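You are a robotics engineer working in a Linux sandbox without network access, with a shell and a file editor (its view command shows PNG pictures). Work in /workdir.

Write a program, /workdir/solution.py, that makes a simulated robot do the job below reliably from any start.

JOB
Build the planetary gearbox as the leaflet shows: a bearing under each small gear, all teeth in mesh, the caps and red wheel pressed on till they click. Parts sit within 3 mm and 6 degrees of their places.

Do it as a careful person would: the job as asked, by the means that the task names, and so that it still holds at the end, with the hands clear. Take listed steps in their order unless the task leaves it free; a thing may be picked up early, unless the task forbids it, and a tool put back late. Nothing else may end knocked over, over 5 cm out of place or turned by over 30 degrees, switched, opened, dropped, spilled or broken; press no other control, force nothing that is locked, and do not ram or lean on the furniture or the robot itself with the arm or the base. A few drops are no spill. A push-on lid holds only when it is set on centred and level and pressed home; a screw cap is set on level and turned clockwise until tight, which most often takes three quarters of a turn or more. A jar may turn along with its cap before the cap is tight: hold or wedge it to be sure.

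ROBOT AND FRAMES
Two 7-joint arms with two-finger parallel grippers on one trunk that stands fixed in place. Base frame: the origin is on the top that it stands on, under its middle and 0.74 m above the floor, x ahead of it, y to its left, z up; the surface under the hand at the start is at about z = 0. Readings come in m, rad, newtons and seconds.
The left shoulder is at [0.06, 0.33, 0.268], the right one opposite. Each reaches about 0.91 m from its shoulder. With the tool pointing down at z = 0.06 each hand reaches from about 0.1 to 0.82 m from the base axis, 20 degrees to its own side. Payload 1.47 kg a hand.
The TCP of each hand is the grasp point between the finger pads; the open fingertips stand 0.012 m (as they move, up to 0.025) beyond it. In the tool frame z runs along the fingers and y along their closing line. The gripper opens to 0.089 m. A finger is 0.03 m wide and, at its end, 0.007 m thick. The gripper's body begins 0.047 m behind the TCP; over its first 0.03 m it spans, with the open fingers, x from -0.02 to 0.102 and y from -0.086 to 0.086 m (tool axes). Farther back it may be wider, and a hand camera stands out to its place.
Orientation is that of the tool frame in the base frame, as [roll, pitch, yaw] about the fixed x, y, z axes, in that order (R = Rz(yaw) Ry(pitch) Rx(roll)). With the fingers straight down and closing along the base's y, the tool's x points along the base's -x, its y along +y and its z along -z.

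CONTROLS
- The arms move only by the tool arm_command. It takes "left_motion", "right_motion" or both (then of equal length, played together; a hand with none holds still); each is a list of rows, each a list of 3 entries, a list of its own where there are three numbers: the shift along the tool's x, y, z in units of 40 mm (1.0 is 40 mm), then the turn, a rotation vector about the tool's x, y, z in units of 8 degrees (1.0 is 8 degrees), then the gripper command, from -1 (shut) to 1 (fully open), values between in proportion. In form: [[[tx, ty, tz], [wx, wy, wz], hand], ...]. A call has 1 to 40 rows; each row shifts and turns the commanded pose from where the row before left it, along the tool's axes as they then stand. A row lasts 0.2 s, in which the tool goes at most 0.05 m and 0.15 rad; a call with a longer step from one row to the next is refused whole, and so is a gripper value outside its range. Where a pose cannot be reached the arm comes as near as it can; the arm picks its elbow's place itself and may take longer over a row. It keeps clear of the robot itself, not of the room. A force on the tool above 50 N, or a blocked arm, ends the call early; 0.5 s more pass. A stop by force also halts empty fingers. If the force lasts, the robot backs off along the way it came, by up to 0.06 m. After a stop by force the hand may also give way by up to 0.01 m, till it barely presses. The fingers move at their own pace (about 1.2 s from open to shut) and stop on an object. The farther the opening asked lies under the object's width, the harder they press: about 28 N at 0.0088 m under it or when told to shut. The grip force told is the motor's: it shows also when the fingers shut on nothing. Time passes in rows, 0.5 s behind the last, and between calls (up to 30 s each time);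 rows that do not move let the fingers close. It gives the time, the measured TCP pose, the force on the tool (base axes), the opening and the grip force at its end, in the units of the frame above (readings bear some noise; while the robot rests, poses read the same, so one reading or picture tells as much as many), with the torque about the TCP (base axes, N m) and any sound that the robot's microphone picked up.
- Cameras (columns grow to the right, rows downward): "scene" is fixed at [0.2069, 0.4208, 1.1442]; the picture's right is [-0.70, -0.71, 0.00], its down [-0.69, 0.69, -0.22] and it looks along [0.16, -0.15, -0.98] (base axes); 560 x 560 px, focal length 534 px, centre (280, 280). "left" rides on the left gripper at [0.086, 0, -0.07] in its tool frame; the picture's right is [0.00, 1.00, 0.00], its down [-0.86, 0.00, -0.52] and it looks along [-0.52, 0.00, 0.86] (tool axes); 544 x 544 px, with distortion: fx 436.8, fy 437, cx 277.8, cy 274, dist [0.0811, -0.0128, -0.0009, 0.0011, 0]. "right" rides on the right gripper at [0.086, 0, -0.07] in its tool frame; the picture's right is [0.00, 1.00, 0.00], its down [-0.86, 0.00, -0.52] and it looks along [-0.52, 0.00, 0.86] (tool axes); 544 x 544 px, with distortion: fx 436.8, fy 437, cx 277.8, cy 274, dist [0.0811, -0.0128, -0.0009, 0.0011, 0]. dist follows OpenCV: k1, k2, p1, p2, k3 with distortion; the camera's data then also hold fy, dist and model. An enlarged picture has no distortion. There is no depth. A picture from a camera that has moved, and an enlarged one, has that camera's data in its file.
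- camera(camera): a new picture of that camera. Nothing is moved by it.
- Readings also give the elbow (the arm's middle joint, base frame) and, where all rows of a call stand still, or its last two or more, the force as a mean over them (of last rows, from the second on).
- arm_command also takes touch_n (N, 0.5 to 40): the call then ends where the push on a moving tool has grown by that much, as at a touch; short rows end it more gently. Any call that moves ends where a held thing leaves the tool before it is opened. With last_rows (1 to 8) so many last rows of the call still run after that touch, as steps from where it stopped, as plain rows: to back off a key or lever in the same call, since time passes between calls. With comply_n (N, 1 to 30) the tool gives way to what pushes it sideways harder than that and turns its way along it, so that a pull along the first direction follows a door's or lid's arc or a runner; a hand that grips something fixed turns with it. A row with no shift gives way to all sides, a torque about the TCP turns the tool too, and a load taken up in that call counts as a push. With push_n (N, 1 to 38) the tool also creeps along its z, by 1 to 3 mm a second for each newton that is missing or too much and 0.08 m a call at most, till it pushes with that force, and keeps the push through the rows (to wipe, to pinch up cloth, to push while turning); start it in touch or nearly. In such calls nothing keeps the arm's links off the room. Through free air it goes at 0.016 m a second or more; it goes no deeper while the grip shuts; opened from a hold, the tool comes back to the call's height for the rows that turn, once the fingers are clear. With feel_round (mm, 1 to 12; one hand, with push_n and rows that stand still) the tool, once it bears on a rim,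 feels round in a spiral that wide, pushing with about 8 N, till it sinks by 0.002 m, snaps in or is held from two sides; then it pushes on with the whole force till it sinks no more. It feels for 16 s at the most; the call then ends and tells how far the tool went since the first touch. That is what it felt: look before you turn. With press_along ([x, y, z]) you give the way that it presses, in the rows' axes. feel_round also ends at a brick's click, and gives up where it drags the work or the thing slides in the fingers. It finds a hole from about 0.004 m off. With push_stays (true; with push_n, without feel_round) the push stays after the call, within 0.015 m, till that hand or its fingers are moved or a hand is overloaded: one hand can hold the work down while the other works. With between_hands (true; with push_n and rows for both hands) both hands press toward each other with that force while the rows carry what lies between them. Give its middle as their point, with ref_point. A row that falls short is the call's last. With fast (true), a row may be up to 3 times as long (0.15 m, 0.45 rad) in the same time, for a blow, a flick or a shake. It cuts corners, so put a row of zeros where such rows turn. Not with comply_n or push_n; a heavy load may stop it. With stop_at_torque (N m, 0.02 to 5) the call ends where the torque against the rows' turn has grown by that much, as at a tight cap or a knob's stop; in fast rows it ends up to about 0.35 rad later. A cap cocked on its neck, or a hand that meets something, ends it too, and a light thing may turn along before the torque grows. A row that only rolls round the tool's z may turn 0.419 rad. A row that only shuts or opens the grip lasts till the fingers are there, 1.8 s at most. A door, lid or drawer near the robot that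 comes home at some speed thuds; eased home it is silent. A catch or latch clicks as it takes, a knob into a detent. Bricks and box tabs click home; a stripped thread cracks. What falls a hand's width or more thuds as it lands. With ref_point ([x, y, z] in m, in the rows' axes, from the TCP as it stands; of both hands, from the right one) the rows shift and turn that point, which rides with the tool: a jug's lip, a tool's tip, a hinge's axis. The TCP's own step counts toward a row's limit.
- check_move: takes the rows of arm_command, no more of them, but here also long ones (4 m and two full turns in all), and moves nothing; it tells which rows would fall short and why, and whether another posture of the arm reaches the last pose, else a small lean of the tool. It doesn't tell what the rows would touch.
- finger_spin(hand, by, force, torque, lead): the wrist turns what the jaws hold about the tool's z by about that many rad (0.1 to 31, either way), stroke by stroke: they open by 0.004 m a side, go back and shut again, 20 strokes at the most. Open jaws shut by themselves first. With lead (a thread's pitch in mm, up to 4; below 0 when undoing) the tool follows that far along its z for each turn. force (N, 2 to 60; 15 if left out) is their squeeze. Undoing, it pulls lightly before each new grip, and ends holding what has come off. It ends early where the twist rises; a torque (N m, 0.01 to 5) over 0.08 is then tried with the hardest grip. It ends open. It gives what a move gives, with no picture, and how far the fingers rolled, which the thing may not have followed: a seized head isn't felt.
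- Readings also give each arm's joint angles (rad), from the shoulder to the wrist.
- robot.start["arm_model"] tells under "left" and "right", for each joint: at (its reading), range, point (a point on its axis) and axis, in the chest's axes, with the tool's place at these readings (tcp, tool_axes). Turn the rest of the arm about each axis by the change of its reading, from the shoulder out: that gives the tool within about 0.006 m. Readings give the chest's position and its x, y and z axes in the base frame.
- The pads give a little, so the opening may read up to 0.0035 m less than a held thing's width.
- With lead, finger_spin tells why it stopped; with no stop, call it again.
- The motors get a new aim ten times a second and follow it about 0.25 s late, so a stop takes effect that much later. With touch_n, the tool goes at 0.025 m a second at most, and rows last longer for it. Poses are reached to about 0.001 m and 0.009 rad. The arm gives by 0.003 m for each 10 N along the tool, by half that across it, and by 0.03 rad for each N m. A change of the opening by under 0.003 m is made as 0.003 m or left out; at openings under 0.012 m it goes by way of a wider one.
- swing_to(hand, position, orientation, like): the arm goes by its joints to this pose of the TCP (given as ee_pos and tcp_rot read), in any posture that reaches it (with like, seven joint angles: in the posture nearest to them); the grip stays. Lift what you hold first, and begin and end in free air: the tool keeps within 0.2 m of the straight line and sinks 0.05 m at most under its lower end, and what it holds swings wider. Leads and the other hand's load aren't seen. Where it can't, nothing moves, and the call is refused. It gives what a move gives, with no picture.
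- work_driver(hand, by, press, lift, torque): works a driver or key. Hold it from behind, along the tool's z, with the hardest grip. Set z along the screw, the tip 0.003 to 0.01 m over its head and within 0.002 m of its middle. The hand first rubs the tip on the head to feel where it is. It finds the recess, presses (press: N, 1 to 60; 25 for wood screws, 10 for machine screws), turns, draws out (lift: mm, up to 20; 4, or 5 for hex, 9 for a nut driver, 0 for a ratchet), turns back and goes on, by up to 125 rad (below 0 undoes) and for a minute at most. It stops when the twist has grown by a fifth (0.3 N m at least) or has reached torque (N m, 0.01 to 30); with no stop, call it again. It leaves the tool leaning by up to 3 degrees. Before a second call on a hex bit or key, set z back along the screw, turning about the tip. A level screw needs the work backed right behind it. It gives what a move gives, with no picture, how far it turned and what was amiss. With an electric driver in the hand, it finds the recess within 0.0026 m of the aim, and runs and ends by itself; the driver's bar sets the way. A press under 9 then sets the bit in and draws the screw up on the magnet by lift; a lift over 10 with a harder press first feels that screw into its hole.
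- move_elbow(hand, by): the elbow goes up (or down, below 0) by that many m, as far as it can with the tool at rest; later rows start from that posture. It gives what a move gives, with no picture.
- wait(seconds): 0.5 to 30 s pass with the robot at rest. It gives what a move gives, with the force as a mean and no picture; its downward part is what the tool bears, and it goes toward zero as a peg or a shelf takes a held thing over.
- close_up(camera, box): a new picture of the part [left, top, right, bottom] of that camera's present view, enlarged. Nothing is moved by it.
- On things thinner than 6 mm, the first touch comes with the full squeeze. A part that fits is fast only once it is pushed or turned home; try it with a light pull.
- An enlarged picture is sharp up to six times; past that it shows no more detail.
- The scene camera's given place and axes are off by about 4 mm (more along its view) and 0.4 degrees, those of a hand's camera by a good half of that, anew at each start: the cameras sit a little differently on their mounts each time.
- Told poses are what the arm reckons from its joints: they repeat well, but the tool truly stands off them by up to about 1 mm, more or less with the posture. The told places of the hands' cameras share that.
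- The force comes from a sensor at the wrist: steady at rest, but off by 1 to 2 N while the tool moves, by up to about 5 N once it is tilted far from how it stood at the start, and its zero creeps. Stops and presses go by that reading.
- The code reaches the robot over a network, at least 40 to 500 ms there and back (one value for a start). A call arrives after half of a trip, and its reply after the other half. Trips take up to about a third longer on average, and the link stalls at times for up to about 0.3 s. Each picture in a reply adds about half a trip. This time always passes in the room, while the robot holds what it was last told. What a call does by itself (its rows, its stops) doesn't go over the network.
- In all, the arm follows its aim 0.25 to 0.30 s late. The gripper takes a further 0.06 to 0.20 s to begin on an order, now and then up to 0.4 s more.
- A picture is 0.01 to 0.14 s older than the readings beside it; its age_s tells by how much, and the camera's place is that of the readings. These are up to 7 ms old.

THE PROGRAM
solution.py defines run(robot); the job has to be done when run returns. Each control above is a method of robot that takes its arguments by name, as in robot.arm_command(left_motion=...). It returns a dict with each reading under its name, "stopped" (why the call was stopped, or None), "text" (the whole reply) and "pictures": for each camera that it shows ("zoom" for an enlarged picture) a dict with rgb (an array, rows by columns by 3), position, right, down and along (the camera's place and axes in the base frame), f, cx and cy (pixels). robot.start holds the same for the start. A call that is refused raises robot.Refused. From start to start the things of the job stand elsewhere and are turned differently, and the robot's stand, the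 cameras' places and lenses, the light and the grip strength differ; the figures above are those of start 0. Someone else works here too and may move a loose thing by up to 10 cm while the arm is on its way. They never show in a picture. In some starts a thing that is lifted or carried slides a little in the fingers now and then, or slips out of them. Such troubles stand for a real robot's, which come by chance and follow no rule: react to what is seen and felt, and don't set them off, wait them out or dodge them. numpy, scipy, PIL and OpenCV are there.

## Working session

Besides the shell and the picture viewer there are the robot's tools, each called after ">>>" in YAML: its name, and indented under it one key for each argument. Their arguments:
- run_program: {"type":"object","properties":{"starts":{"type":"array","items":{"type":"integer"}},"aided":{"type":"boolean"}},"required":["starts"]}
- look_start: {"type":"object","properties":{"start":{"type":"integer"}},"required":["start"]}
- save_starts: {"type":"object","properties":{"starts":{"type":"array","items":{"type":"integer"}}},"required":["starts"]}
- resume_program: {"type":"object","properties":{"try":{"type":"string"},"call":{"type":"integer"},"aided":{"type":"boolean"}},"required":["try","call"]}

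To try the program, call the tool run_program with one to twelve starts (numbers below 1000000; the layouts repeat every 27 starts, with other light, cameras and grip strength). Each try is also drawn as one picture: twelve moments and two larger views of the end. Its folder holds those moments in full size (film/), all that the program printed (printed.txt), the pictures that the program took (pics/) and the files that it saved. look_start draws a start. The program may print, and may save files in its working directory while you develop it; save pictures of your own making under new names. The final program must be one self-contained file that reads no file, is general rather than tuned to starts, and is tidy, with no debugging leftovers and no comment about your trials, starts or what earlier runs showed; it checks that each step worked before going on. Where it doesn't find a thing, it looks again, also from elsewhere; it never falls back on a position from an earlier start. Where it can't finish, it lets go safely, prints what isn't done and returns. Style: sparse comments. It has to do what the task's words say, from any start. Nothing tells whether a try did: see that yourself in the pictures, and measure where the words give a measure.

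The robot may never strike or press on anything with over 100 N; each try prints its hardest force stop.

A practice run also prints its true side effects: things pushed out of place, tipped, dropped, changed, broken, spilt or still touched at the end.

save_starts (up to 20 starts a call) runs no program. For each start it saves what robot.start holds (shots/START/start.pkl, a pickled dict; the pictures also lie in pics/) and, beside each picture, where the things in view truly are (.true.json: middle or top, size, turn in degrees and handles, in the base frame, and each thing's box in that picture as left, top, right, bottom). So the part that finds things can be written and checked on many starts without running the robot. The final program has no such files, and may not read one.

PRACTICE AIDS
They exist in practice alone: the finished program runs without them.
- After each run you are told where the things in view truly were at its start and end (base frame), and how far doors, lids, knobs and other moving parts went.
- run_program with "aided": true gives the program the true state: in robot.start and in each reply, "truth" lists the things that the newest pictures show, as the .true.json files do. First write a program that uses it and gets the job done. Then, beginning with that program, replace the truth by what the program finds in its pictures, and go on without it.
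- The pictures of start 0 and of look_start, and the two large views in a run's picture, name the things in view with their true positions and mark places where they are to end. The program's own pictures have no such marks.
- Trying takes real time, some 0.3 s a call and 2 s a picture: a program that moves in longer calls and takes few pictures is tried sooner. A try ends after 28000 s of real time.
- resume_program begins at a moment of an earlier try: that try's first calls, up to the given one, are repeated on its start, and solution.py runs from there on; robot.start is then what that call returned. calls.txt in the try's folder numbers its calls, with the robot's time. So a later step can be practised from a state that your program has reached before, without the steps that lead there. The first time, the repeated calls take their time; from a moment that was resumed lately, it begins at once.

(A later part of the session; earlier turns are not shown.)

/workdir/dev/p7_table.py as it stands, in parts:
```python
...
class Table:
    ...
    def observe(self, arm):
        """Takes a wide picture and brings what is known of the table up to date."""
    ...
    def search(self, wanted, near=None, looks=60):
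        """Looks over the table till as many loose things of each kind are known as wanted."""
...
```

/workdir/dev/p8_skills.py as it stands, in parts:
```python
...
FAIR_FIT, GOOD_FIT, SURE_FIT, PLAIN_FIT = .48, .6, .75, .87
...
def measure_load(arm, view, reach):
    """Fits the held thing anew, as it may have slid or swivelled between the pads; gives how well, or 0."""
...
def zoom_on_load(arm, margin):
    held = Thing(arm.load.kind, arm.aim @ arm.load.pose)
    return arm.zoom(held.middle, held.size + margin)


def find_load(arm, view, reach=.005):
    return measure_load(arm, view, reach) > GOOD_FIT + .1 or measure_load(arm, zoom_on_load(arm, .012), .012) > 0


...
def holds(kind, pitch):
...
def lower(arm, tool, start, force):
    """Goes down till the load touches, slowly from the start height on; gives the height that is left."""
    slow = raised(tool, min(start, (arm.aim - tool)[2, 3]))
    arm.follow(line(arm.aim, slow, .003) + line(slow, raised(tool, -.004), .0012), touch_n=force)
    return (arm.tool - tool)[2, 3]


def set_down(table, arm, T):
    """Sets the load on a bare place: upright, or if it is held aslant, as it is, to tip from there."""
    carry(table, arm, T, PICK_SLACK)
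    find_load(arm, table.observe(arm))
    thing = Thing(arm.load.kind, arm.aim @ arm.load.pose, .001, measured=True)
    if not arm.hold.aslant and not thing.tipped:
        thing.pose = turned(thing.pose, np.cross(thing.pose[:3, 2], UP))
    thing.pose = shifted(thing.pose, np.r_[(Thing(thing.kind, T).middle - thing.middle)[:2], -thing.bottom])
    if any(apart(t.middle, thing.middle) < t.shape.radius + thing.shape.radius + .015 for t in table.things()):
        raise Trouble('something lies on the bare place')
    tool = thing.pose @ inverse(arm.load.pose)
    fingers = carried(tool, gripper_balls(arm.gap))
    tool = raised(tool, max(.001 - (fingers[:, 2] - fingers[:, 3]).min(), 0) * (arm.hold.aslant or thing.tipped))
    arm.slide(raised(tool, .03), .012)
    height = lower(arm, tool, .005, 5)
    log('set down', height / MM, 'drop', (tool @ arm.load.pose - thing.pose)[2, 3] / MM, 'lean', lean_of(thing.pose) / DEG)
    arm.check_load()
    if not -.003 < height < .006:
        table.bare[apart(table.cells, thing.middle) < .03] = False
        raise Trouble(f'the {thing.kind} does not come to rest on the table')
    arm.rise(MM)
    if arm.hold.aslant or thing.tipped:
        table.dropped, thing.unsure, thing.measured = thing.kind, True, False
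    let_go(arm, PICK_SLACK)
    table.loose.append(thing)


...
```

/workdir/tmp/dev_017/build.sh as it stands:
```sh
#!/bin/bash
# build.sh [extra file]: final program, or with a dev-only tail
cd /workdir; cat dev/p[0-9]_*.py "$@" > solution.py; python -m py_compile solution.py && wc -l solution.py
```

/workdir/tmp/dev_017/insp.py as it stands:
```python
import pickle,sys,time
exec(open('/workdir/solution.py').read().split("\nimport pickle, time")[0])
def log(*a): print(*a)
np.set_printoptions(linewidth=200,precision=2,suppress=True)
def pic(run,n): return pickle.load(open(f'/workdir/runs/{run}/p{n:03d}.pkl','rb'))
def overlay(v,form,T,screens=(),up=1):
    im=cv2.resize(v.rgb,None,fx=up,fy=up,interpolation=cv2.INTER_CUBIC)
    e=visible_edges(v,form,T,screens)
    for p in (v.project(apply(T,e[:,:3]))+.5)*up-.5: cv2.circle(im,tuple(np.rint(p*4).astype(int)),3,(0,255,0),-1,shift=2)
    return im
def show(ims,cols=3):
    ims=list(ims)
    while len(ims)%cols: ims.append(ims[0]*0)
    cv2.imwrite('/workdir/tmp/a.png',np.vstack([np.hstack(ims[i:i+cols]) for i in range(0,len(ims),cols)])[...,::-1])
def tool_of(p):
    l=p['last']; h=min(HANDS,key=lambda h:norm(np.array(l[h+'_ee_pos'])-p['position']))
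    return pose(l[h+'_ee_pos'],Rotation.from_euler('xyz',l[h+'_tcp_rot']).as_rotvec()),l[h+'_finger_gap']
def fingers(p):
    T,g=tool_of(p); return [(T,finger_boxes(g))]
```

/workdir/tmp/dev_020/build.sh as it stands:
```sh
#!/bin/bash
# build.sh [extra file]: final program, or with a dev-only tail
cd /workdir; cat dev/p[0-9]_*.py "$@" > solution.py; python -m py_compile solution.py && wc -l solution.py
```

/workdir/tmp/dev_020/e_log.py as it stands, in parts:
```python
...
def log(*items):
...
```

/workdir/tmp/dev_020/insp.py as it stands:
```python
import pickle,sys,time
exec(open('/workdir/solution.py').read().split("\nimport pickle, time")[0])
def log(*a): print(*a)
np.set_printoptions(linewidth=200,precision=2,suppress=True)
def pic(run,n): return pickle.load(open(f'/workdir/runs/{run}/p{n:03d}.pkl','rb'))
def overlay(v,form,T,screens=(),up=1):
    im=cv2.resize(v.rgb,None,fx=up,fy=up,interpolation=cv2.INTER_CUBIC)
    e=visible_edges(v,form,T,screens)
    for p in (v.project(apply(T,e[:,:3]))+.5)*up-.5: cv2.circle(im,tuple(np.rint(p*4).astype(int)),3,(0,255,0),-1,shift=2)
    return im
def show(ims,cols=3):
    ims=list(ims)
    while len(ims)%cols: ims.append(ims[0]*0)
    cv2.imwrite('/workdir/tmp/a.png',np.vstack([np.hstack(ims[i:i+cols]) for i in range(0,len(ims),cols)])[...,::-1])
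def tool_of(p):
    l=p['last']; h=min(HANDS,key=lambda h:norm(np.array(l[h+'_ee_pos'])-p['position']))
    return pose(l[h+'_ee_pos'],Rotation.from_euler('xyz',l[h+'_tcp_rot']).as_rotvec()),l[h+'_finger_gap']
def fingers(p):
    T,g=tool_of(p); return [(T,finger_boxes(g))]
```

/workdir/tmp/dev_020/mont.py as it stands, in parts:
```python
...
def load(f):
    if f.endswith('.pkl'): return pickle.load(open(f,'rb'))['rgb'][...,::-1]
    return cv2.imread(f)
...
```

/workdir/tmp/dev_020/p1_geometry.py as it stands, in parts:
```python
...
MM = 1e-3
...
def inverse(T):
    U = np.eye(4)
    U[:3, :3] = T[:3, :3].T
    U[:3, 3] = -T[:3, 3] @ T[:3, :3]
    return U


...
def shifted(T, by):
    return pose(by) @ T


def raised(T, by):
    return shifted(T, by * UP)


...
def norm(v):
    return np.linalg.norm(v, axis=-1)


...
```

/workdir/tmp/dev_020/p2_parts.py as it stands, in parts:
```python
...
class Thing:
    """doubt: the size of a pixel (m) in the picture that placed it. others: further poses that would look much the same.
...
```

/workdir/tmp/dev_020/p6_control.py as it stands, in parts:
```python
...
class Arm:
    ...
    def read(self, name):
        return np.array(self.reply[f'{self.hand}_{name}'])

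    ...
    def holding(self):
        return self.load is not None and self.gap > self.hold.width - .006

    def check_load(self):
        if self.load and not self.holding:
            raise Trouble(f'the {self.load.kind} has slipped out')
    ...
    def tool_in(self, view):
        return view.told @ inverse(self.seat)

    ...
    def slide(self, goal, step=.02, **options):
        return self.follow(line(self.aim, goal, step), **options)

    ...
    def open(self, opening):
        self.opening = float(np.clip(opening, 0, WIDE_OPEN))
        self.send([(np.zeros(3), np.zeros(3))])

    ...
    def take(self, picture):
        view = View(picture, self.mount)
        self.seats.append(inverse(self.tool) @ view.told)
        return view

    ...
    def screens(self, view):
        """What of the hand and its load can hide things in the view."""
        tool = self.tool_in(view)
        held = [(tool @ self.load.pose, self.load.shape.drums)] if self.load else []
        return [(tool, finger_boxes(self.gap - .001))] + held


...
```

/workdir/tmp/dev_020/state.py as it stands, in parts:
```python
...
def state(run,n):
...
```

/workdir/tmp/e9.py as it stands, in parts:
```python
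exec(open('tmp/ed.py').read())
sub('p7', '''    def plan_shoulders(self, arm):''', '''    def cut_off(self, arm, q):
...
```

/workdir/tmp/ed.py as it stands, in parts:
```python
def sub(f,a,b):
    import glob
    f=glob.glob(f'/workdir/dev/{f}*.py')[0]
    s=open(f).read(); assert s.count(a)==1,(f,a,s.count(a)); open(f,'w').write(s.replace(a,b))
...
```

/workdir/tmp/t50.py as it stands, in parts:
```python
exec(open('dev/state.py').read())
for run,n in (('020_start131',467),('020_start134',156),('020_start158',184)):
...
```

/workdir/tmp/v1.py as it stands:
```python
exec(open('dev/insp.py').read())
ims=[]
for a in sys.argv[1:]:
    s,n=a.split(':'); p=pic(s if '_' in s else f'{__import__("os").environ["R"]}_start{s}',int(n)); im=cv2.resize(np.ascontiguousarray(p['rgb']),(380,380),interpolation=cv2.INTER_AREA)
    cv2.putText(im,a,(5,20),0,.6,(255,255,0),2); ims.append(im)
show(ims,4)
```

```bash
cd /workdir && python tmp/an.py 021; for d in runs/021_*; do echo "== $d"; grep "TROUBLE\|REFUSED\|STOP\|LOST\|BUG" $d/log.txt | cut -c1-110 | sed 's/ \[.*\] \[.*//' | head -24; done
```

```text
again          pla -0.32 0.14 12.47 | bea -0.81 0.07 7.66 | sun -0.27 -0.14 0.23 | spa -0.01 -0.01 0.00 | cap 0.23 1.04 8.46
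base q         bea 0.70 0.81 0.94 | sun 0.81 0.86 0.90 | pla 0.73 0.81 0.93 | rin 0.68 0.78 0.87 | spa 0.69 0.80 0.90 | cov 0.70 0.78 0.83 | cap 0.69 0.81 0.86 | whe 0.70 0.79 0.85
base tilt      bea 0.02 0.23 0.56 | sun 0.03 0.16 1.05 | pla 0.06 0.29 1.26 | rin 0.05 0.19 1.07 | spa 0.06 0.38 1.08 | cov 0.20 0.48 0.67 | cap 0.12 0.58 1.49 | whe 0.06 0.46 1.02
base xy        bea 0.08 0.32 1.46 | sun 0.15 0.31 1.44 | pla 0.06 0.40 1.85 | rin 0.13 0.28 0.73 | spa 0.09 0.60 1.67 | cov 0.06 0.41 1.49 | cap 0.07 0.80 1.92 | whe 0.17 0.48 2.41
base z         bea -0.27 -0.01 0.47 | sun -0.23 0.01 0.12 | pla -0.28 -0.05 0.26 | rin -0.43 -0.22 0.22 | spa -0.36 -0.01 0.48 | cov -0.29 -0.08 0.19 | cap -0.60 0.02 0.46 | whe -0.23 0.10 0.38
hand q         bea 0.81 0.89 0.94 | sun 0.73 0.80 0.90 | pla 0.74 0.81 0.91 | rin 0.81 0.88 0.93 | spa 0.74 0.85 0.92 | cov 0.82 0.93 0.97 | cap 0.78 0.86 0.93 | whe 0.84 0.91 0.96
hand yaw       sun 0.01 0.29 1.42 | pla 0.01 0.17 5.92 | rin 0.04 0.18 0.46
lowered        bea -0.67 0.07 11.70 | sun -0.26 0.03 5.27 | pla -0.72 0.15 12.47 | rin -0.42 0.17 0.88 | spa -1.93 0.07 47.15 | cov -0.57 -0.23 0.05 | cap -0.08 0.88 8.96 | whe 0.92 1.34 1.86
meas q         bea 0.80 0.93 1.00 | sun 0.83 0.91 0.97 | pla 0.83 0.91 0.97 | rin 0.96 1.00 1.02 | spa 0.84 0.94 1.01 | cov 0.98 0.99 0.99 | cap 0.61 0.93 1.02 | whe 0.88 0.97 1.00
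ray            bea -0.46 0.35 1.39 | sun -0.75 0.37 0.93 | pla -0.48 0.93 2.27 | rin -1.33 -0.17 0.29 | spa -2.11 0.28 1.46 | cov -0.31 0.00 0.41 | cap -5.80 0.32 1.33 | whe -0.15 0.07 0.73
seated q       bea 0.50 0.87 0.96 | sun 0.78 0.87 0.92 | pla 0.77 0.87 0.94 | rin 0.94 0.97 0.98 | spa 0.75 0.85 0.94 | cov 0.92 0.96 0.98 | cap 0.76 0.90 0.95 | whe 0.82 0.90 0.96
seated xy      bea 0.06 0.34 0.91 | sun 0.06 0.53 1.03 | pla 0.04 0.43 1.01 | rin 0.22 0.53 0.97 | spa 0.05 0.46 0.99 | cov 0.18 0.34 0.62 | cap 0.05 0.35 0.91 | whe 0.22 0.44 0.82
seated yaw     sun 0.03 0.07 0.27 | pla 0.01 0.20 4.97 | rin 0.00 0.15 0.31
seated z       bea -0.53 0.03 6.60 | sun -0.25 0.10 0.36 | pla -0.44 0.04 0.61 | rin -0.28 0.11 0.35 | spa -0.73 0.24 0.85 | cov -0.40 -0.26 0.53 | cap 0.29 0.95 1.72 | whe 1.04 1.35 1.83
== runs/021_start162
[136 237s p44] TROUBLE the planet is not between the fingers
[140 241s p45] TROUBLE the planet is no longer there
[286 509s p87] REFUSED left
[287 511s p87] REFUSED left
[288 512s p87] REFUSED left
[289 514s p87] REFUSED left
[289 514s p87] TROUBLE the left arm would meet the robot
[468 862s p125] STOP swing_to stopped (right hand): the held thing left the tool; the commanded pose is now th
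[468 862s p125] TROUBLE the cap has slipped out
[468 862s p125] LOST cap [250.20,204.30,142.90]
[480 893s p130] TROUBLE the cap lies otherwise than it seemed
[488 908s p132] REFUSED left
[530 982s p142] STOP arm_command stopped in row 10 (left hand): the held thing left the tool; the commanded po
[530 982s p142] TROUBLE the wheel has slipped out
[530 982s p142] LOST wheel [173.70,-39.60,119.90]
== runs/021_start163
[152 290s p47] TROUBLE the sun is not between the fingers
[156 294s p48] TROUBLE the sun is no longer there
== runs/021_start167
[308 582s p89] TROUBLE there is no room to take the cover
[398 764s p108] TROUBLE the cap does not go in
== runs/021_start170
[196 404s p63] TROUBLE the fingers met something above the planet
== runs/021_start173
[321 702s p97] TROUBLE the right arm finds no free way
[321 702s p97] TROUBLE the right arm finds no free way
[321 702s p97] TROUBLE the right arm finds no free way
== runs/021_start175
[106 208s p36] TROUBLE the sun is no longer there
== runs/021_start182
[204 384s p60] TROUBLE the planet does not go in
[343 656s p98] STOP arm_command stopped in row 9 (right hand): the held thing left the tool; the commanded pos
[343 656s p98] TROUBLE the spacer has slipped out
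[343 656s p98] LOST spacer [678.70,-395.10,102.80]
== runs/021_start185
[71 138s p25] TROUBLE the bearing is not in its place
[171 309s p57] STOP arm_command stopped in row 9 (right hand): the held thing left the tool; the commanded pos
[171 309s p57] TROUBLE the planet has slipped out
[171 309s p57] LOST planet [707.30,-74.00,115.90]
[204 368s p68] STOP swing_to stopped (left hand): the held thing left the tool; the commanded pose is now the 
[204 368s p68] TROUBLE the planet has slipped out
[204 368s p68] LOST planet [556.80,204.10,120.00]
[354 688s p110] STOP arm_command stopped in row 9 (left hand): the held thing left the tool; the commanded pos
[354 688s p110] TROUBLE the spacer has slipped out
[354 688s p110] LOST spacer [-38.00,93.50,95.40]
== runs/021_start187
[162 320s p50] TROUBLE the sun has slipped out
[162 320s p50] LOST sun [357.90,196.80,120.40]
[268 551s p82] STOP swing_to stopped (left hand): the held thing left the tool; the commanded pose is now the 
[350 762s p100] STOP arm_command stopped in row 11 (right hand): the held thing left the tool; the commanded p
[350 762s p100] TROUBLE the sun has slipped out
[350 762s p100] LOST sun [-65.10,99.20,118.70]
[395 856s p112] REFUSED left
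[491 1030s p142] STOP swing_to stopped (left hand): the held thing left the tool; the commanded pose is now th
[491 1030s p142] TROUBLE the ring has slipped out
[491 1030s p142] LOST ring [352.90,151.40,122.20]
[668 1394s p187] STOP arm_command stopped in row 10 (right hand): the held thing left the tool; the commanded 
[668 1394s p187] TROUBLE the cap has slipped out
[668 1394s p187] LOST cap [447.90,45.80,120.00]
[735 1527s p202] REFUSED right
== runs/021_start188
[454 945s p119] REFUSED left
[455 947s p119] REFUSED left
[456 949s p119] REFUSED left
[456 949s p119] REFUSED left
[457 950s p119] REFUSED left
[470 987s p119] REFUSED left
[471 988s p119] REFUSED left
[471 988s p119] TROUBLE the left arm would meet the robot
== runs/021_start212
[444 842s p121] REFUSED left
[485 923s p129] REFUSED left
== runs/021_start215
[227 487s p72] STOP arm_command stopped in row 10 (right hand): the held thing left the tool; the commanded po
[227 487s p72] TROUBLE the spacer has slipped out
[227 487s p72] LOST spacer [254.00,-73.50,120.60]
[272 584s p84] TROUBLE the spacer does not go in
[373 816s p107] TROUBLE the cap is not between the fingers
[378 825s p108] TROUBLE the cap is no longer there
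[386 840s p110] STOP arm_command stopped in row 10 (left hand): the held thing left the tool; the commanded po
[386 840s p110] TROUBLE the cap has slipped out
[386 840s p110] LOST cap [231.50,-39.70,120.50]
[496 1093s p131] REFUSED left
[534 1181s p139] REFUSED left
[535 1183s p139] REFUSED left
[536 1185s p139] REFUSED left
[536 1185s p139] REFUSED left
[537 1187s p139] REFUSED left
[550 1224s p139] REFUSED left
[551 1226s p139] REFUSED left
[552 1227s p139] REFUSED left
[552 1227s p139] TROUBLE the left arm would meet the robot
```

View /workdir/runs/021_start187/film.png

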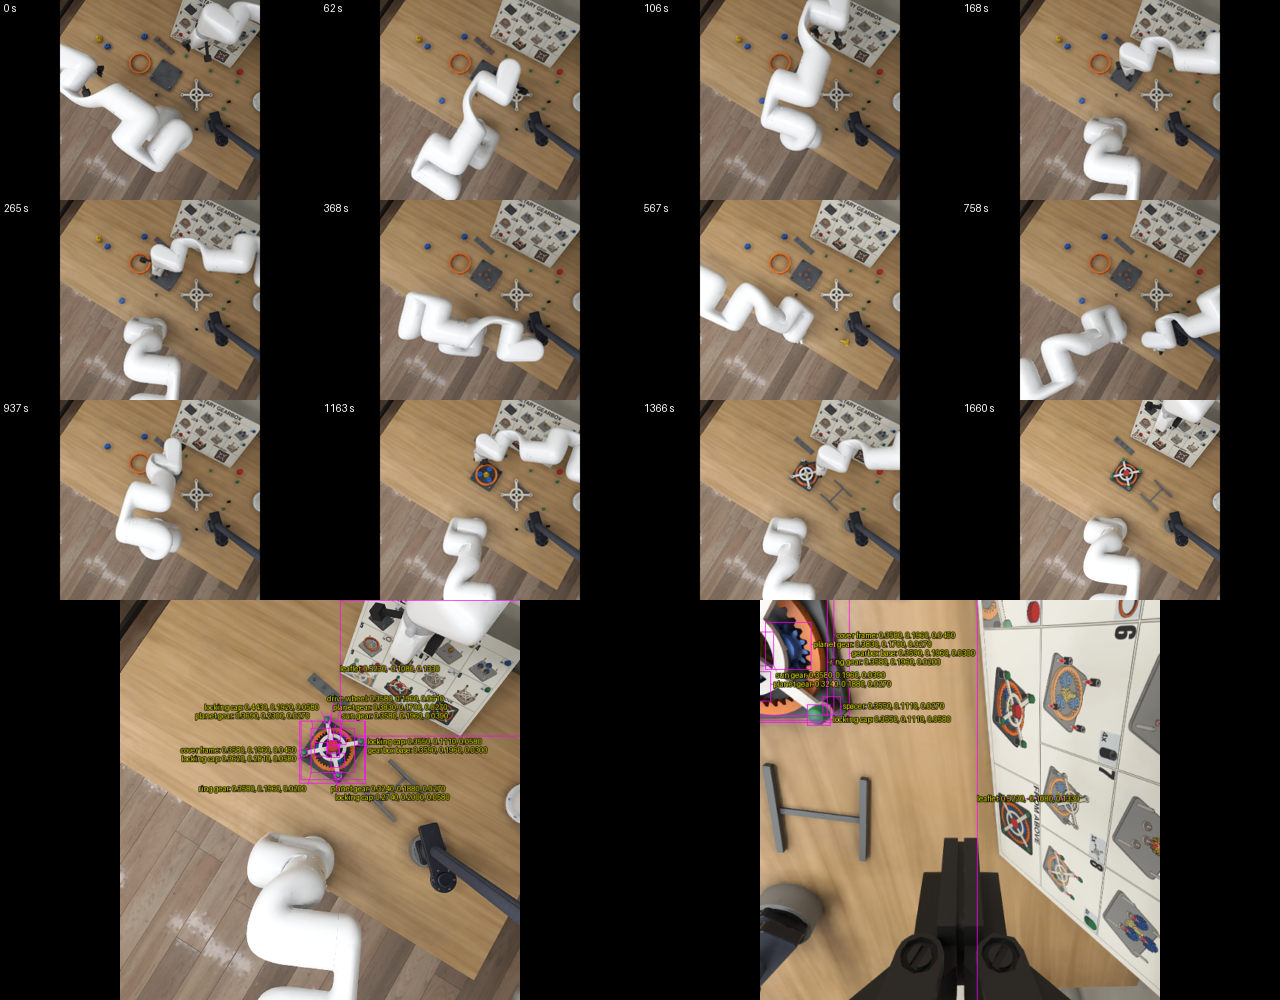

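```bash
cd /workdir && awk '/---- sun 0/{f=1} /---- planet 0/{if(f)exit} f' runs/021_start187/log.txt | cut -c1-150; echo; awk -F'[[ ]' '$2>=55 && $2<=100' runs/021_start185/log.txt | cut -c1-150
```

```text
[153 300s p48] ---- sun 0
[153 300s p48] plan left [681.06,546.25,25.00] False pitch 0.00 lean 0.00
[157 306s p50] measured sun [681.41,545.67,24.86] axis 22.31 lean 0.11 n 1 q 0.94
[160 315s p50] closed 21.30 [0.06,0.32,-0.81] [-0.40,0.20,0.20]
[162 320s p50] travel: the sun has slipped out
[162 320s p50] TROUBLE the sun has slipped out
[162 320s p50] LOST sun [357.90,196.80,120.40]
[162 320s p50] ---- sun 1
[260 516s p81] travel: the right arm finds no free way
[261 519s p81] travel: the right arm finds no free way
[261 519s p81] travel: the right arm finds no free way
[261 519s p81] travel: the right arm finds no free way
[261 519s p81] travel: the right arm finds no free way
[261 519s p81] travel: the right arm finds no free way
[261 519s p81] travel: the right arm finds no free way
[261 519s p81] travel: the right arm finds no free way
[261 519s p81] travel: the right arm finds no free way
[268 551s p82] STOP swing_to stopped (left hand): the held thing left the tool; the commanded pose is now the measured one
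[268 551s p82] travel: the left arm was stopped on its way
[315 654s p93] travel: the right arm finds no free way
[316 658s p93] travel: the right arm finds no free way
[316 658s p93] travel: the right arm finds no free way
[316 658s p93] travel: the right arm finds no free way
[316 658s p93] travel: the right arm finds no free way
[316 658s p93] travel: the right arm finds no free way
[316 658s p93] travel: the right arm finds no free way
[316 658s p93] travel: the right arm finds no free way
[316 658s p93] travel: the right arm finds no free way
[316 658s p93] travel: the right arm finds no free way
[316 658s p93] travel: the right arm finds no free way
[316 658s p93] travel: the right arm finds no free way
[335 720s p98] measured sun [-78.77,75.45,15.04] axis 62.36 lean 111.94 n 4 q 0.83
[335 720s p98] plan right [-78.80,75.08,14.31] True pitch 30.00 lean 111.94
[346 750s p100] measured sun [-78.46,74.12,14.55] axis 62.26 lean 112.07 n 1 q 0.91
[349 759s p100] closed 40.00 [0.39,0.86,0.24] [0.50,-1.10,0.80]
[350 762s p100] STOP arm_command stopped in row 11 (right hand): the held thing left the tool; the commanded pose is now the measured one
[350 762s p100] TROUBLE the sun has slipped out
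[350 762s p100] LOST sun [-65.10,99.20,118.70]
[350 762s p100] ---- sun 2
[354 769s p101] base [-0.25,0.12,-0.24] [-0.06,0.06,-0.53] z -0.23 q 0.87
[364 784s p104] measured sun [-60.92,111.79,14.61] axis 68.32 lean 111.93 n 1 q 0.89
[364 784s p104] plan left [-60.89,111.67,14.31] True pitch 0.00 lean 111.93
[369 796s p106] measured sun [-60.92,111.66,14.34] axis 68.27 lean 111.98 n 1 q 0.93
[372 804s p106] closed 40.50 [-0.06,0.00,0.28] [0.30,0.50,0.90]
[377 818s p107] in hand [-0.74,-0.06,-1.83] [-2.38,-3.05,1.42] ray -0.75 q 0.90
[379 824s p107] set down -0.90 drop -0.00 lean 108.89
[382 829s p107] ---- sun 3
[384 832s p108] base [0.06,-0.21,0.17] [-0.06,0.05,-0.34] z -0.06 q 0.87
[387 834s p110] measured sun [365.10,7.23,14.22] axis 69.92 lean 112.09 n 1 q 0.91
[387 834s p110] plan left [364.92,7.18,14.64] True pitch 38.00 lean 112.09
[391 843s p112] measured sun [364.71,6.44,14.46] axis 69.87 lean 112.10 n 1 q 0.91
[394 853s p112] closed 40.80 [-0.14,-0.25,0.57] [-0.10,0.10,0.60]
[395 856s p112] REFUSED left [0.44,0.03,0.03,2.44,0.95,0.85,0.97] [0.61,0.36,0.00,2.10,0.99,1.27,-2.45] [-0.00,-0.72,0.00,2.38,-0.00,1.48,-0.00]
[398 861s p113] in hand [0.17,0.32,0.68] [-0.53,0.09,0.62] ray 0.40 q 0.85
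[400 869s p113] set down -0.58 drop 0.00 lean 18.01
[403 874s p113] ---- sun 4
[405 876s p114] base [-0.03,0.17,0.05] [0.02,0.04,0.30] z -0.01 q 0.87
[412 890s p116] measured sun [268.32,-94.13,24.92] axis -93.85 lean 0.05 n 1 q 0.96
[412 890s p116] plan left [268.32,-94.13,24.92] False pitch 0.05 lean 0.05
[416 893s p118] measured sun [268.20,-94.33,24.98] axis -82.55 lean 0.06 n 1 q 0.96
[419 902s p118] closed 21.30 [-0.10,-0.36,1.17] [-0.10,0.10,0.30]
[422 907s p119] base [0.25,0.16,-0.13] [0.01,-0.03,-0.25] z -0.14 q 0.90
[422 907s p119] in hand [0.02,0.42,0.40] [-0.04,-0.97,-0.36] ray 0.28 q 0.80
[424 911s p120] in hand [0.28,0.36,0.43] [-0.02,-0.15,-0.22] ray 0.12 q 0.81
[425 914s p120] lowered 5.16 [0.31,-0.34,-5.16] [-0.33,-0.14,0.20]
[426 916s p120]   again -0.14 [0.78,0.09,0.14] [-0.51,-0.01,-0.70]
[429 920s p121] seated [0.42,-0.16,0.15] [0.08,0.01,-0.04] q 0.89

[57 113s p22] measured bearing [460.71,-100.37,15.26] axis 100.62 lean 0.03 n 1 q 0.92
[60 119s p22] closed 22.00 [0.09,-0.14,-0.53] [0.20,-0.20,0.50]
[63 124s p23] base [0.33,0.66,0.28] [0.27,-0.08,-0.66] z 0.47 q 0.77
[63 124s p23] in hand [-0.67,0.09,0.48] [-0.20,-0.14,-0.00] ray 0.81 q 0.89
[65 127s p24] in hand [-0.27,0.12,0.08] [-0.17,-0.05,0.00] ray 0.25 q 0.87
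[66 130s p24] lowered 11.36 [0.31,-0.05,-11.36] [0.26,0.12,-0.50]
[67 132s p24]   again 7.66 [0.33,-0.58,-7.65] [0.32,-0.01,-0.50]
[68 134s p24]   again 7.56 [0.33,-0.58,-7.55] [0.16,0.15,-0.50]
[71 138s p25] seated [0.88,-0.22,6.60] [-0.76,-0.87,-0.00] q 0.50
[71 138s p25] TROUBLE the bearing is not in its place
[71 138s p25] ---- bearing 1
[77 145s p28] measured bearing [375.81,135.51,26.49] axis 69.99 lean 17.42 n 1 q 0.89
[77 145s p28] plan left [375.81,135.51,26.49] False pitch 17.42 lean 17.42
[81 151s p30] measured bearing [375.73,135.29,26.73] axis 70.00 lean 17.43 n 1 q 0.80
[84 158s p30] closed 22.00 [0.13,-0.03,0.16] [-0.20,-2.50,0.20]
[87 162s p31] base [-1.09,0.36,-0.50] [-0.10,0.17,7.99] z -0.03 q 0.73
[87 162s p31] in hand [-0.64,0.12,0.57] [0.02,-0.87,0.00] ray 0.86 q 0.87
[89 166s p32] in hand [0.07,0.06,-0.13] [0.21,-0.17,0.00] ray -0.14 q 0.88
[90 170s p32] lowered -0.19 [0.24,-0.29,0.19] [-0.13,0.15,-0.70]
[93 174s p33] seated [0.34,0.01,-0.11] [0.01,-0.17,-0.00] q 0.84
[93 174s p33] ---- bearing 0
[93 174s p33] plan right [491.74,-125.70,15.40] False pitch 0.00 lean 0.00
[97 178s p35] measured bearing [491.67,-125.75,15.37] axis 99.85 lean 0.02 n 1 q 0.91
[100 185s p35] closed 22.00 [-0.07,-0.36,-0.93] [0.00,0.20,0.70]
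```

```bash
cd /workdir && export OMP_NUM_THREADS=1 && python - <<'EOF'
exec(open('dev/insp.py').read())
for n in (50,51,52,53,60,70,80,81,82,83,84):
    p=pic('021_start187',n); l=p['last']; print(n,l['clock'],l['left_finger_gap'],l['left_gripper_force'],l['left_ee_pos'],l['stopped'])
EOF
sed -n '160,166p;265,270p' runs/021_start187/calls.txt | cut -c1-220; R=021 python tmp/v1.py 187:50 187:51 187:52 187:53 187:54 187:55 187:82 187:83; sed -n '/^KINDS/,/^}/p;/def sun_shape/,/^$/p' dev/p2_parts.py | head -40
```

```text
50 305.7 0.0355 0.0 [0.6814, 0.5453, 0.1199] None
51 323.9 0.012 27.9 [0.2678, 0.2101, 0.2845] None
52 329.7 0.012 28.2 [0.4402, 0.3303, 0.3248] None
53 331.8 0.012 28.1 [0.2999, 0.3299, 0.2844] None
60 385.5 0.0115 28.0 [0.5798, 0.33, 0.325] None
70 450.5 0.0115 28.0 [0.122, 0.0988, 0.2838] None
80 513.2 0.0115 27.9 [0.2915, 0.3925, 0.2847] None
81 515.6 0.0115 27.1 [0.2914, 0.3924, 0.2846] None
82 544.3 0.0115 28.3 [-0.3907, 0.0698, 0.3247] None
83 569.8 0.0 22.4 [0.6895, 0.3299, 0.2653] None
84 580.3 0.0 22.3 [0.1951, -0.1723, 0.3244] None
160 314.8 s arm_command
161 317.2 s arm_command
162 319.8 s swing_to
163 323.9 s swing_to
164 324.0 s camera
165 329.7 s swing_to
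166 329.8 s camera
265 544.3 s swing_to
266 544.5 s camera
267 549.6 s swing_to
268 551.2 s swing_to
269 553.6 s swing_to
270 556.5 s swing_to
KINDS = {
    'base': Kind(1, 'grey', 90 * DEG),
    'bearing': Kind(4, 'red', 0, .022, .001),
    'sun': Kind(1, 'yellow', GEAR_PITCH, .023, .0157),
    'planet': Kind(3, 'blue', GEAR_PITCH, .023, .0157),
    'ring': Kind(1, 'orange', RING_PITCH, .0155, .005),
    'spacer': Kind(4, 'black', 0, .016, .010),
    'cover': Kind(1, 'white', 90 * DEG, .082, .0005),
    'cap': Kind(4, 'green', 0, .018, .0025),
    'wheel': Kind(1, 'red', 22.5 * DEG, .034, .003),
    'mug': Kind(0, 'green'),
}
```

View /workdir/tmp/a.png

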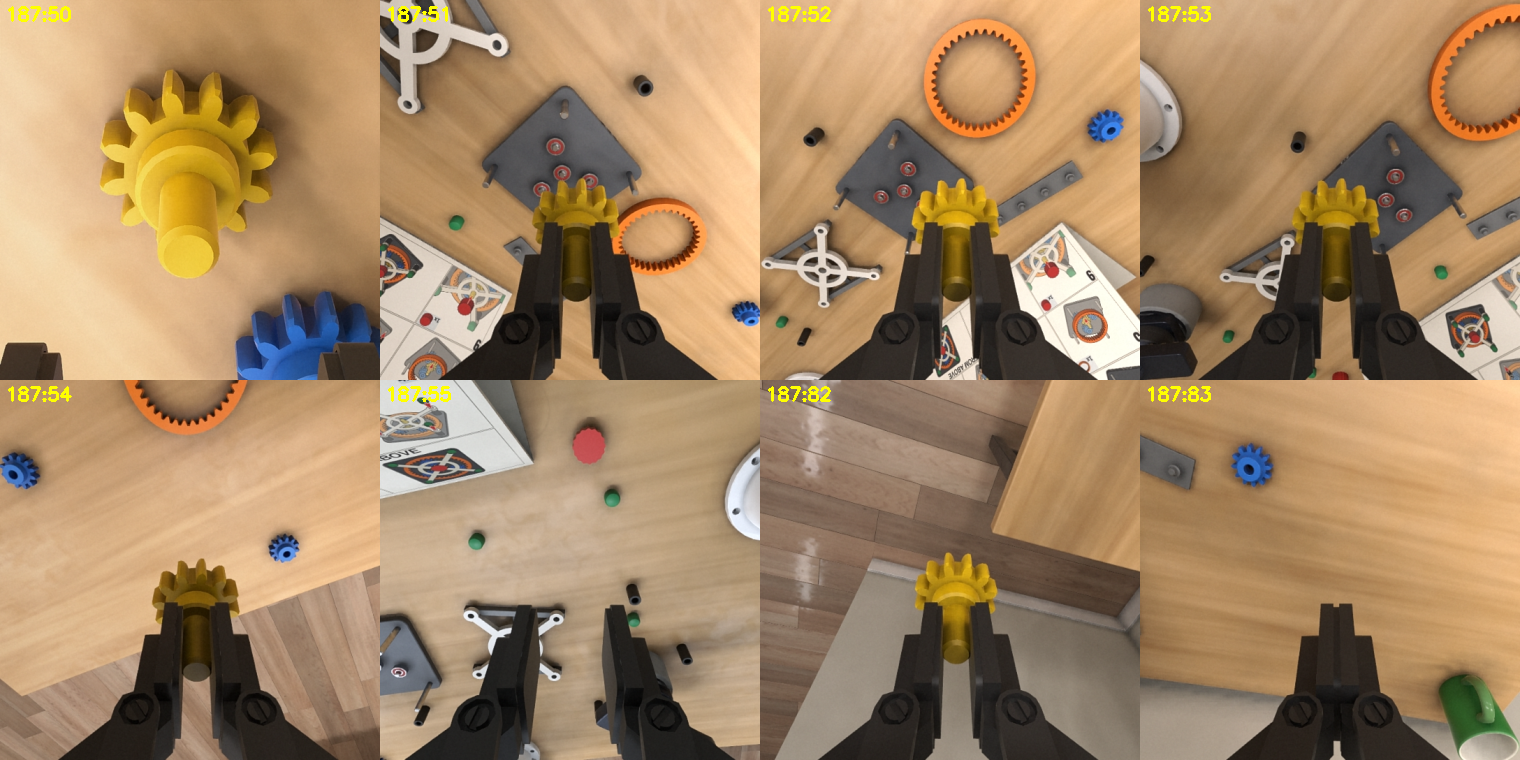

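```bash
cd /workdir && python - <<'EOF'
import glob,re
import numpy as np
for f in sorted(glob.glob('runs/01[78]_*/log.txt')+glob.glob('runs/021_*/log.txt')):
    L=open(f).read().split('\n')
    for i,l in enumerate(L):
        m=re.search(r'LOST (\w+) \[(.*)\]',l)
        if m and 'in hand' not in l and not any('INJECT' in x for x in L[i-4:i]):
            p=np.array(eval('['+m[2]+']')); how='swing' if any('swing_to' in x for x in L[i-3:i]) else 'lift'
            pk=[x for x in L[:i] if ' measured '+m[1] in x][-1]; p0=np.array(eval(re.search(r'\[[-\d.,]+\]',pk)[0]))
            nx=[x for x in L[i:] if ' measured '+m[1] in x][:1]
            if nx:
                q=np.array(eval(re.search(r'\[[-\d.,]+\]',nx[0])[0])); print(f[5:17],m[1],how,'gone %.0f'%np.linalg.norm((p-p0)[:2]),'z %.0f'%p[2],'thrown %.0f'%np.linalg.norm((q-p)[:2]),re.search(r'lean \S+',nx[0])[0])
EOF
cat dev/p2_parts.py | sed -n '1,204p'
```

```text
017_start103 wheel lift gone 0 z 80 thrown 2 lean 0.04
017_start98/ cap lift gone 37 z 118 thrown 134 lean 86.18
018_start112 cap lift gone 1 z 121 thrown 29 lean 178.89
018_start121 cap lift gone 0 z 105 thrown 28 lean 179.14
018_start122 cap lift gone 0 z 63 thrown 2 lean 0.18
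021_start162 cap swing gone 101 z 143 thrown 95 lean 106.88
021_start162 wheel lift gone 0 z 120 thrown 34 lean 0.03
021_start182 spacer lift gone 1 z 103 thrown 2 lean 0.03
021_start185 planet lift gone 1 z 116 thrown 1 lean 0.08
021_start185 planet swing gone 212 z 120 thrown 34 lean 179.84
021_start185 spacer lift gone 1 z 95 thrown 4 lean 0.06
021_start187 sun lift gone 476 z 120 thrown 453 lean 111.94
021_start187 sun lift gone 28 z 119 thrown 13 lean 111.93
021_start187 ring swing gone 217 z 122 thrown 164 lean 5.99
021_start187 cap lift gone 0 z 120 thrown 49 lean 89.80
021_start215 spacer lift gone 1 z 121 thrown 2 lean 0.05
021_start215 cap lift gone 1 z 120 thrown 10 lean 90.07


# ---------------------------------------------------------------- the parts

PLATE, PIN_TOP, POST_TOP = 12 * MM, 26.8 * MM, 60 * MM
PIN_ANGLES = np.array([90, 210, 330]) * DEG
PINS = np.vstack([np.zeros(3), 36 * MM * heading(PIN_ANGLES)])
POSTS = 60 * MM * np.array([[1, 1, 0], [-1, 1, 0], [-1, -1, 0], [1, -1, 0]])
GEAR_PITCH, RING_PITCH = 30 * DEG, 10 * DEG


def rim(r, z, at=(0, 0, 0), count=48):
    """Edge points of a circle (mm), each with its tangent."""
    a = (np.arange(count) + .5) * 2 * np.pi / count
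    return np.hstack([(r * heading(a) + z * UP) * MM + at, heading(a + np.pi / 2)])


def stroke(a, b, count):
    a, b = np.array(a) * MM, np.array(b) * MM
    s = (np.arange(count)[:, None] + .5) / count
    return np.hstack([a + s * (b - a), np.tile(unit(b - a), (count, 1))])


def around(edges, times):
    """The edges and their mirror images, repeated round the axis."""
    edges = np.vstack([edges, edges * [1, -1, 1, 1, -1, 1]])
    turns = [flat(0, 0, 0, 2 * np.pi * i / times)[:3, :3] for i in range(times)]
    return np.vstack([(edges.reshape(-1, 3) @ R.T).reshape(-1, 6) for R in turns])


def chain(corners, z, count):
    return np.vstack([stroke((*a, z), (*b, z), count) for a, b in zip(corners, corners[1:])])


def drum(r, low, high, at=(0, 0, 0), bore=0.):
    return [at[0], at[1], r * MM, low * MM, high * MM, bore * MM]


@dataclass
class Shape:
    """Edges to fit, drums that hide them, and the drums whose sides show as lines."""
    edges: np.ndarray
    drums: np.ndarray
    sides: np.ndarray

    @property
    def radius(self):
        return (norm(self.drums[:, :2]) + self.drums[:, 2]).max()

    @property
    def height(self):
        return self.drums[:, 4].max()


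def shape(edges, drums, sides=()):
    drums = np.array(drums)
    return Shape(np.vstack(edges), drums, drums[list(sides)])


def gear_teeth(z=14):
    return around(chain([(14.2, 1.87), (15.6, 2.1), (17, 2.08), (18.3, 1.65), (19.2, 1.21)], z, 2), 12)


def gear_drums(bore):
    teeth = [drum(2.1, 0, 14, r * MM * heading(a)) for a in np.arange(12) * GEAR_PITCH for r in (15.5, 18.3)]
    return [drum(14.2, 0, 14, bore=bore)] + teeth


def base_shape():
    edges, studs = [around(np.vstack([stroke((75, 0, 11), (75, 62, 11), 10), stroke((74, 0, 12), (74, 62, 12), 3)]), 4)], []
    for p in PINS:
        edges += [rim(2.8, 26.8, p, 16), rim(3.8, 25.4, p, 16), rim(5.4, 13.9, p, 16)]
        studs.append(drum(3.8, 14, 25.4, p))
    for p in POSTS:
        edges += [rim(3, 60, p, 24), rim(4, 58.6, p, 24)]
        studs.append(drum(4, 12, 58.6, p))
    plate = [drum(17, 0, 11, p * MM) for p in grid(span(58, 19.3), span(58, 19.3))]
    return shape(edges, studs + plate, range(8))


def cover_shape():
    diagonal = heading(45 * DEG)
    spokes = [stroke(a * diagonal + (4.3, -4.3, 8), b * diagonal + (4.3, -4.3, 8), n)
              for a, b, n in ((15, 28, 3), (43, 74, 8))]
    circles = [rim(41.05, 8, count=80), rim(30.9, 8, count=64), rim(14.1, 8, count=32)]
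    circles += [rim(10.05, 8, p, 24) for p in POSTS]
    circles = np.vstack(circles)
    circles = circles[(abs(abs(circles[:, 0]) - abs(circles[:, 1])) > 9.5 * MM) | (norm(circles[:, :2]) > 85 * MM)]
    holes = [rim(6.6, 8, count=32)] + [rim(4.43, 8, p, 24) for p in POSTS]
    drums = [drum(41, 0, 8, bore=31), drum(14, 0, 8, bore=6.6)] + [drum(10, 0, 8, p, 4.4) for p in POSTS]
    drums += [drum(6.2, 0, 8, r * MM * unit(p)) for p in POSTS for r in np.arange(18, 74, 6)]
    return shape([circles, around(np.vstack(spokes), 4), *holes], drums)


def ring_shape():
    flanks = np.vstack([stroke((52.87, 1.23, 15.8), (57.22, 3.64, 15.8), 3),
                        stroke((57.22, 3.9, 15.8), (57.15, 4.7, 15.8), 1)])
    teeth = [drum(2, 0, 16, 54.6 * MM * heading(a)) for a in np.arange(36) * RING_PITCH]
    return shape([rim(66, 15.8, count=140), rim(66, 0, count=70), around(flanks, 36)], [drum(66, 0, 16, bore=57.3)] + teeth)


def wheel_shape():
    a = np.arange(129) * np.pi / 64
    outline = list((16.4 + .58 * np.cos(16 * a))[:, None] * heading(a)[:, :2])
    return shape([chain(outline, 18, 1), chain(outline, 0, 1)], [drum(16.5, 0, 18)])


SHAPES = {
    'base': base_shape(),
    'bearing': shape([rim(10.98, 6.6), rim(10.56, 7), rim(9.42, 7), rim(5.69, 7), rim(4.36, 7), rim(3.95, 6.6), rim(10.98, .4)],
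                     [drum(11, 0, 6.8, bore=4)]),
    'sun': shape([gear_teeth(), rim(10.22, 25), rim(11.44, 23.8), rim(11.44, 14), rim(4.8, 50), rim(5.99, 48.2), rim(5.99, 25)],
                 [drum(11.47, 14, 24), drum(6, 24, 48.4), drum(4.8, 48, 50)] + gear_drums(0), (0, 1)),
    'planet': shape([gear_teeth(), rim(11.08, 25), rim(11.46, 24.5), rim(11.46, 14), rim(5.43, 25), rim(4.94, 24.4)],
                    [drum(11.47, 14, 24.8, bore=4.9)] + gear_drums(4.9), (0,)),
    'ring': ring_shape(),
    'spacer': shape([rim(7.59, 29), rim(7.98, 28.53), rim(7.98, .3), rim(5.35, 29), rim(4.34, 27.93)],
                    [drum(7.98, .3, 28.6, bore=4.4), drum(7.5, 0, 29, bore=5.4)], (0,)),
    'cover': cover_shape(),
    'cap': shape([rim(8.95, .52), rim(7.5, 14.5)],
                 [drum(8.95, .5, 12, bore=4.2), drum(8.45, 0, 1, bore=5.25), drum(7.45, 10, 14.5), drum(4, 10, 16)], (0,)),
    'wheel': wheel_shape(),
    'mug': shape([rim(42, 95)], [drum(44, 0, 95)]),
}


GEAR_UNDERSIDE = [gear_teeth(0), rim(12.1, 0), rim(11.2, .9),
                  around(stroke((19.2, 1.21, 1), (19.2, 1.21, 13), 4), 12)]
UNDERSIDES = {
    'sun': GEAR_UNDERSIDE,
    'planet': GEAR_UNDERSIDE,
    'bearing': [rim(r, 0) for r in (10.56, 9.42, 5.69, 4.36)],
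    'spacer': [rim(7.59, 0), rim(5.35, 0), rim(4.34, 1.07)],
    'cap': [rim(8.45, 0), rim(5.25, 0), rim(4.2, 1.05)],
}
WHEEL_HOLE = shape([rim(7.2, 0), rim(6.2, 1)], [drum(16.5, 1, 18, bore=6.2), drum(16.5, 0, 1, bore=7.2)])


@dataclass
class Kind:
    """pitch: the turn after which it looks the same. width and tips: how wide and how far down it is gripped."""
    count: int
    colour: str
    pitch: float = 0.
    width: float = 0.
    tips: float = 0.


KINDS = {
    'base': Kind(1, 'grey', 90 * DEG),
    'bearing': Kind(4, 'red', 0, .022, .001),
    'sun': Kind(1, 'yellow', GEAR_PITCH, .023, .0157),
    'planet': Kind(3, 'blue', GEAR_PITCH, .023, .0157),
    'ring': Kind(1, 'orange', RING_PITCH, .0155, .005),
    'spacer': Kind(4, 'black', 0, .016, .010),
    'cover': Kind(1, 'white', 90 * DEG, .082, .0005),
    'cap': Kind(4, 'green', 0, .018, .0025),
    'wheel': Kind(1, 'red', 22.5 * DEG, .034, .003),
    'mug': Kind(0, 'green'),
}
GEARS, PRESSED, LARGE = ('sun', 'planet'), ('cap', 'wheel'), ('base', 'ring', 'cover')
REVERSIBLE = ('bearing', 'spacer')
FALLEN_LEANS = {'bearing': [90], 'sun': [112], 'planet': [90, 130, 180], 'spacer': [90], 'cap': [90, 120, 180], 'wheel': [90, 180]}
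RACK_HEIGHT, REST_HEIGHT = 12 * MM, 8 * MM
TIPPED = 25 * DEG


@dataclass(eq=False)
class Thing:
    """doubt: the size of a pixel (m) in the picture that placed it. others: further poses that would look much the same.
    unsure: it may have fallen, and has not been looked at closely since.
    """
    kind: str
    pose: np.ndarray
    doubt: float = 0.
    others: tuple = ()
    measured: bool = False
    unsure: bool = False

    @property
    def tipped(self):
        return lean_of(self.pose) > TIPPED

    @property
    def shape(self):
        form = SHAPES[self.kind]
        return replace(form, edges=np.vstack([form.edges, *UNDERSIDES.get(self.kind, ())])) if self.tipped else form

    @property
    def middle(self):
        return apply(self.pose, self.shape.height / 2 * UP)

    @property
    def upended(self):
        return turned(self.pose, np.pi * self.pose[:3, 0], self.middle)

    @property
    def size(self):
        return np.hypot(self.shape.radius, self.shape.height / 2)

    @property
    def bottom(self):
        x, y, r, low, high, _ = self.shape.drums.T
        return min((apply(self.pose, np.c_[x, y, z])[:, 2] - r * np.sin(lean_of(self.pose))).min() for z in (low, high))
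```

```bash
cd /workdir && export OMP_NUM_THREADS=1 OPENBLAS_NUM_THREADS=1 && cat > tmp/e10.py <<'EOF'
exec(open('tmp/ed.py').read())
sub('p6', '''        return self.load is not None and self.gap > self.hold.width - .006

    def check_load(self):
''', '''        return self.load is not None and self.gap > .003

    def check_load(self):
        """Fingers that have closed further have either lost the load or caught it by a thinner part."""
        while self.holding and self.gap < self.hold.width - .006:
            self.hold = replace(self.hold, width=self.gap + MM)
            self.open(0)
''')
sub('p8', '''    return measure_load(arm, view, reach) > GOOD_FIT + .1 or measure_load(arm, zoom_on_load(arm, .012), .012) > 0
''', '''    return (measure_load(arm, view, reach) > GOOD_FIT + .1
            or any(measure_load(arm, zoom_on_load(arm, wider), wider) for wider in (.012, .024)))
''')
sub('p8', '''    find_load(arm, table.observe(arm))
''', '''    seen = find_load(arm, table.observe(arm))
''')
sub('p8', '''    arm.slide(raised(tool, .03), .012)
    height = lower(arm, tool, .005, 5)
''', '''    arm.slide(raised(tool, .03), .012)
    height = lower(arm, tool, .005 if seen else .03, 5)
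''')
sub('p8', '''    if not -.003 < height < .006:
''', '''    if seen and not -.003 < height < .006:
''')
sub('p8', '''    if arm.hold.aslant or thing.tipped:
        table.dropped''', '''    if arm.hold.aslant or thing.tipped or not seen:
        table.dropped''')
EOF
python tmp/e10.py && dev/build.sh dev/e_log.py && cat > tmp/t51.py <<'EOF'
exec(open('dev/state.py').read())
run='021_start187'
T=state(run,162); s=pickle.load(open(f'runs/{run}/t162.pkl','rb')); arm=T.arms[0]; kind,P=s['arms'][0][3]
ims=[]
for n in (51,54,82):
  for reach,off in ((.005,0),(.012,0),(.024,0),(.024,.012)):
    p=pic(run,n); arm.reply=dict(arm.reply,**p['last']); v=arm.take(p)
    P2=shifted(P,(0,0,-off))
    arm.load=Thing(kind,P2.copy()); arm.hold=replace(holds('sun',0)[0],tool=inverse(P2))
    t=time.time(); print(n,reach,off,measure_load(arm,v,reach),round(time.time()-t,1), (arm.load.pose-P)[:3,3]/MM)
    if n==51: ims.append(overlay(v,arm.load.shape,arm.tool_in(v)@arm.load.pose,arm.screens(v)[:1],2)[400:1000,250:850])
show(ims,4)
EOF
python tmp/t51.py
```

```text
2209 solution.py
in hand [-0.35  0.06 12.05] [ 0.01 -0.96  1.1 ] ray 9.291061635257709 q 0.8228103325140818
51 0.005 0 0.8228103325140818 0.4 [-0.76  0.05 12.05]
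in hand [-0.78  0.17 12.58] [-0.13 -0.67  0.58] ray 9.978667268087303 q 0.8456851027586607
51 0.012 0 0.8456851027586607 0.7 [-1.07  0.22 12.58]
in hand LOST 0.48246851255472767
51 0.024 0 0 0.7 [0. 0. 0.]
in hand LOST 0.43264202834764537
51 0.024 0.012 0 0.6 [  0.   0. -12.]
in hand [-0.51 -0.09 12.3 ] [ 0.18 -0.86  0.98] ray 9.583899847024053 q 0.8311892864983809
54 0.005 0 0.8311892864983809 0.4 [-0.88 -0.18 12.3 ]
in hand [-0.73 -0.12 12.61] [ 0.18 -0.61  0.94] ray 9.968358577617137 q 0.8486123646218909
54 0.012 0 0.8486123646218909 0.7 [-0.99 -0.2  12.61]
in hand LOST 0.4787556582873216
54 0.024 0 0 0.7 [0. 0. 0.]
in hand LOST 0.5185397758377123
54 0.024 0.012 0 0.7 [  0.   0. -12.]
in hand LOST 0.4114660927750683
82 0.005 0 0 0.4 [0. 0. 0.]
in hand [ 6.98 -0.13 10.45] [ -1.14 -10.45  10.1 ] ray 3.6681407797196157 q 0.6751811839512911
82 0.012 0 0.6751811839512911 0.6 [ 2.42 -0.04 10.03]
in hand LOST 0.5065013773287413
82 0.024 0 0 0.6 [0. 0. 0.]
in hand LOST 0.4564866691303738
82 0.024 0.012 0 0.6 [  0.   0. -12.]
```

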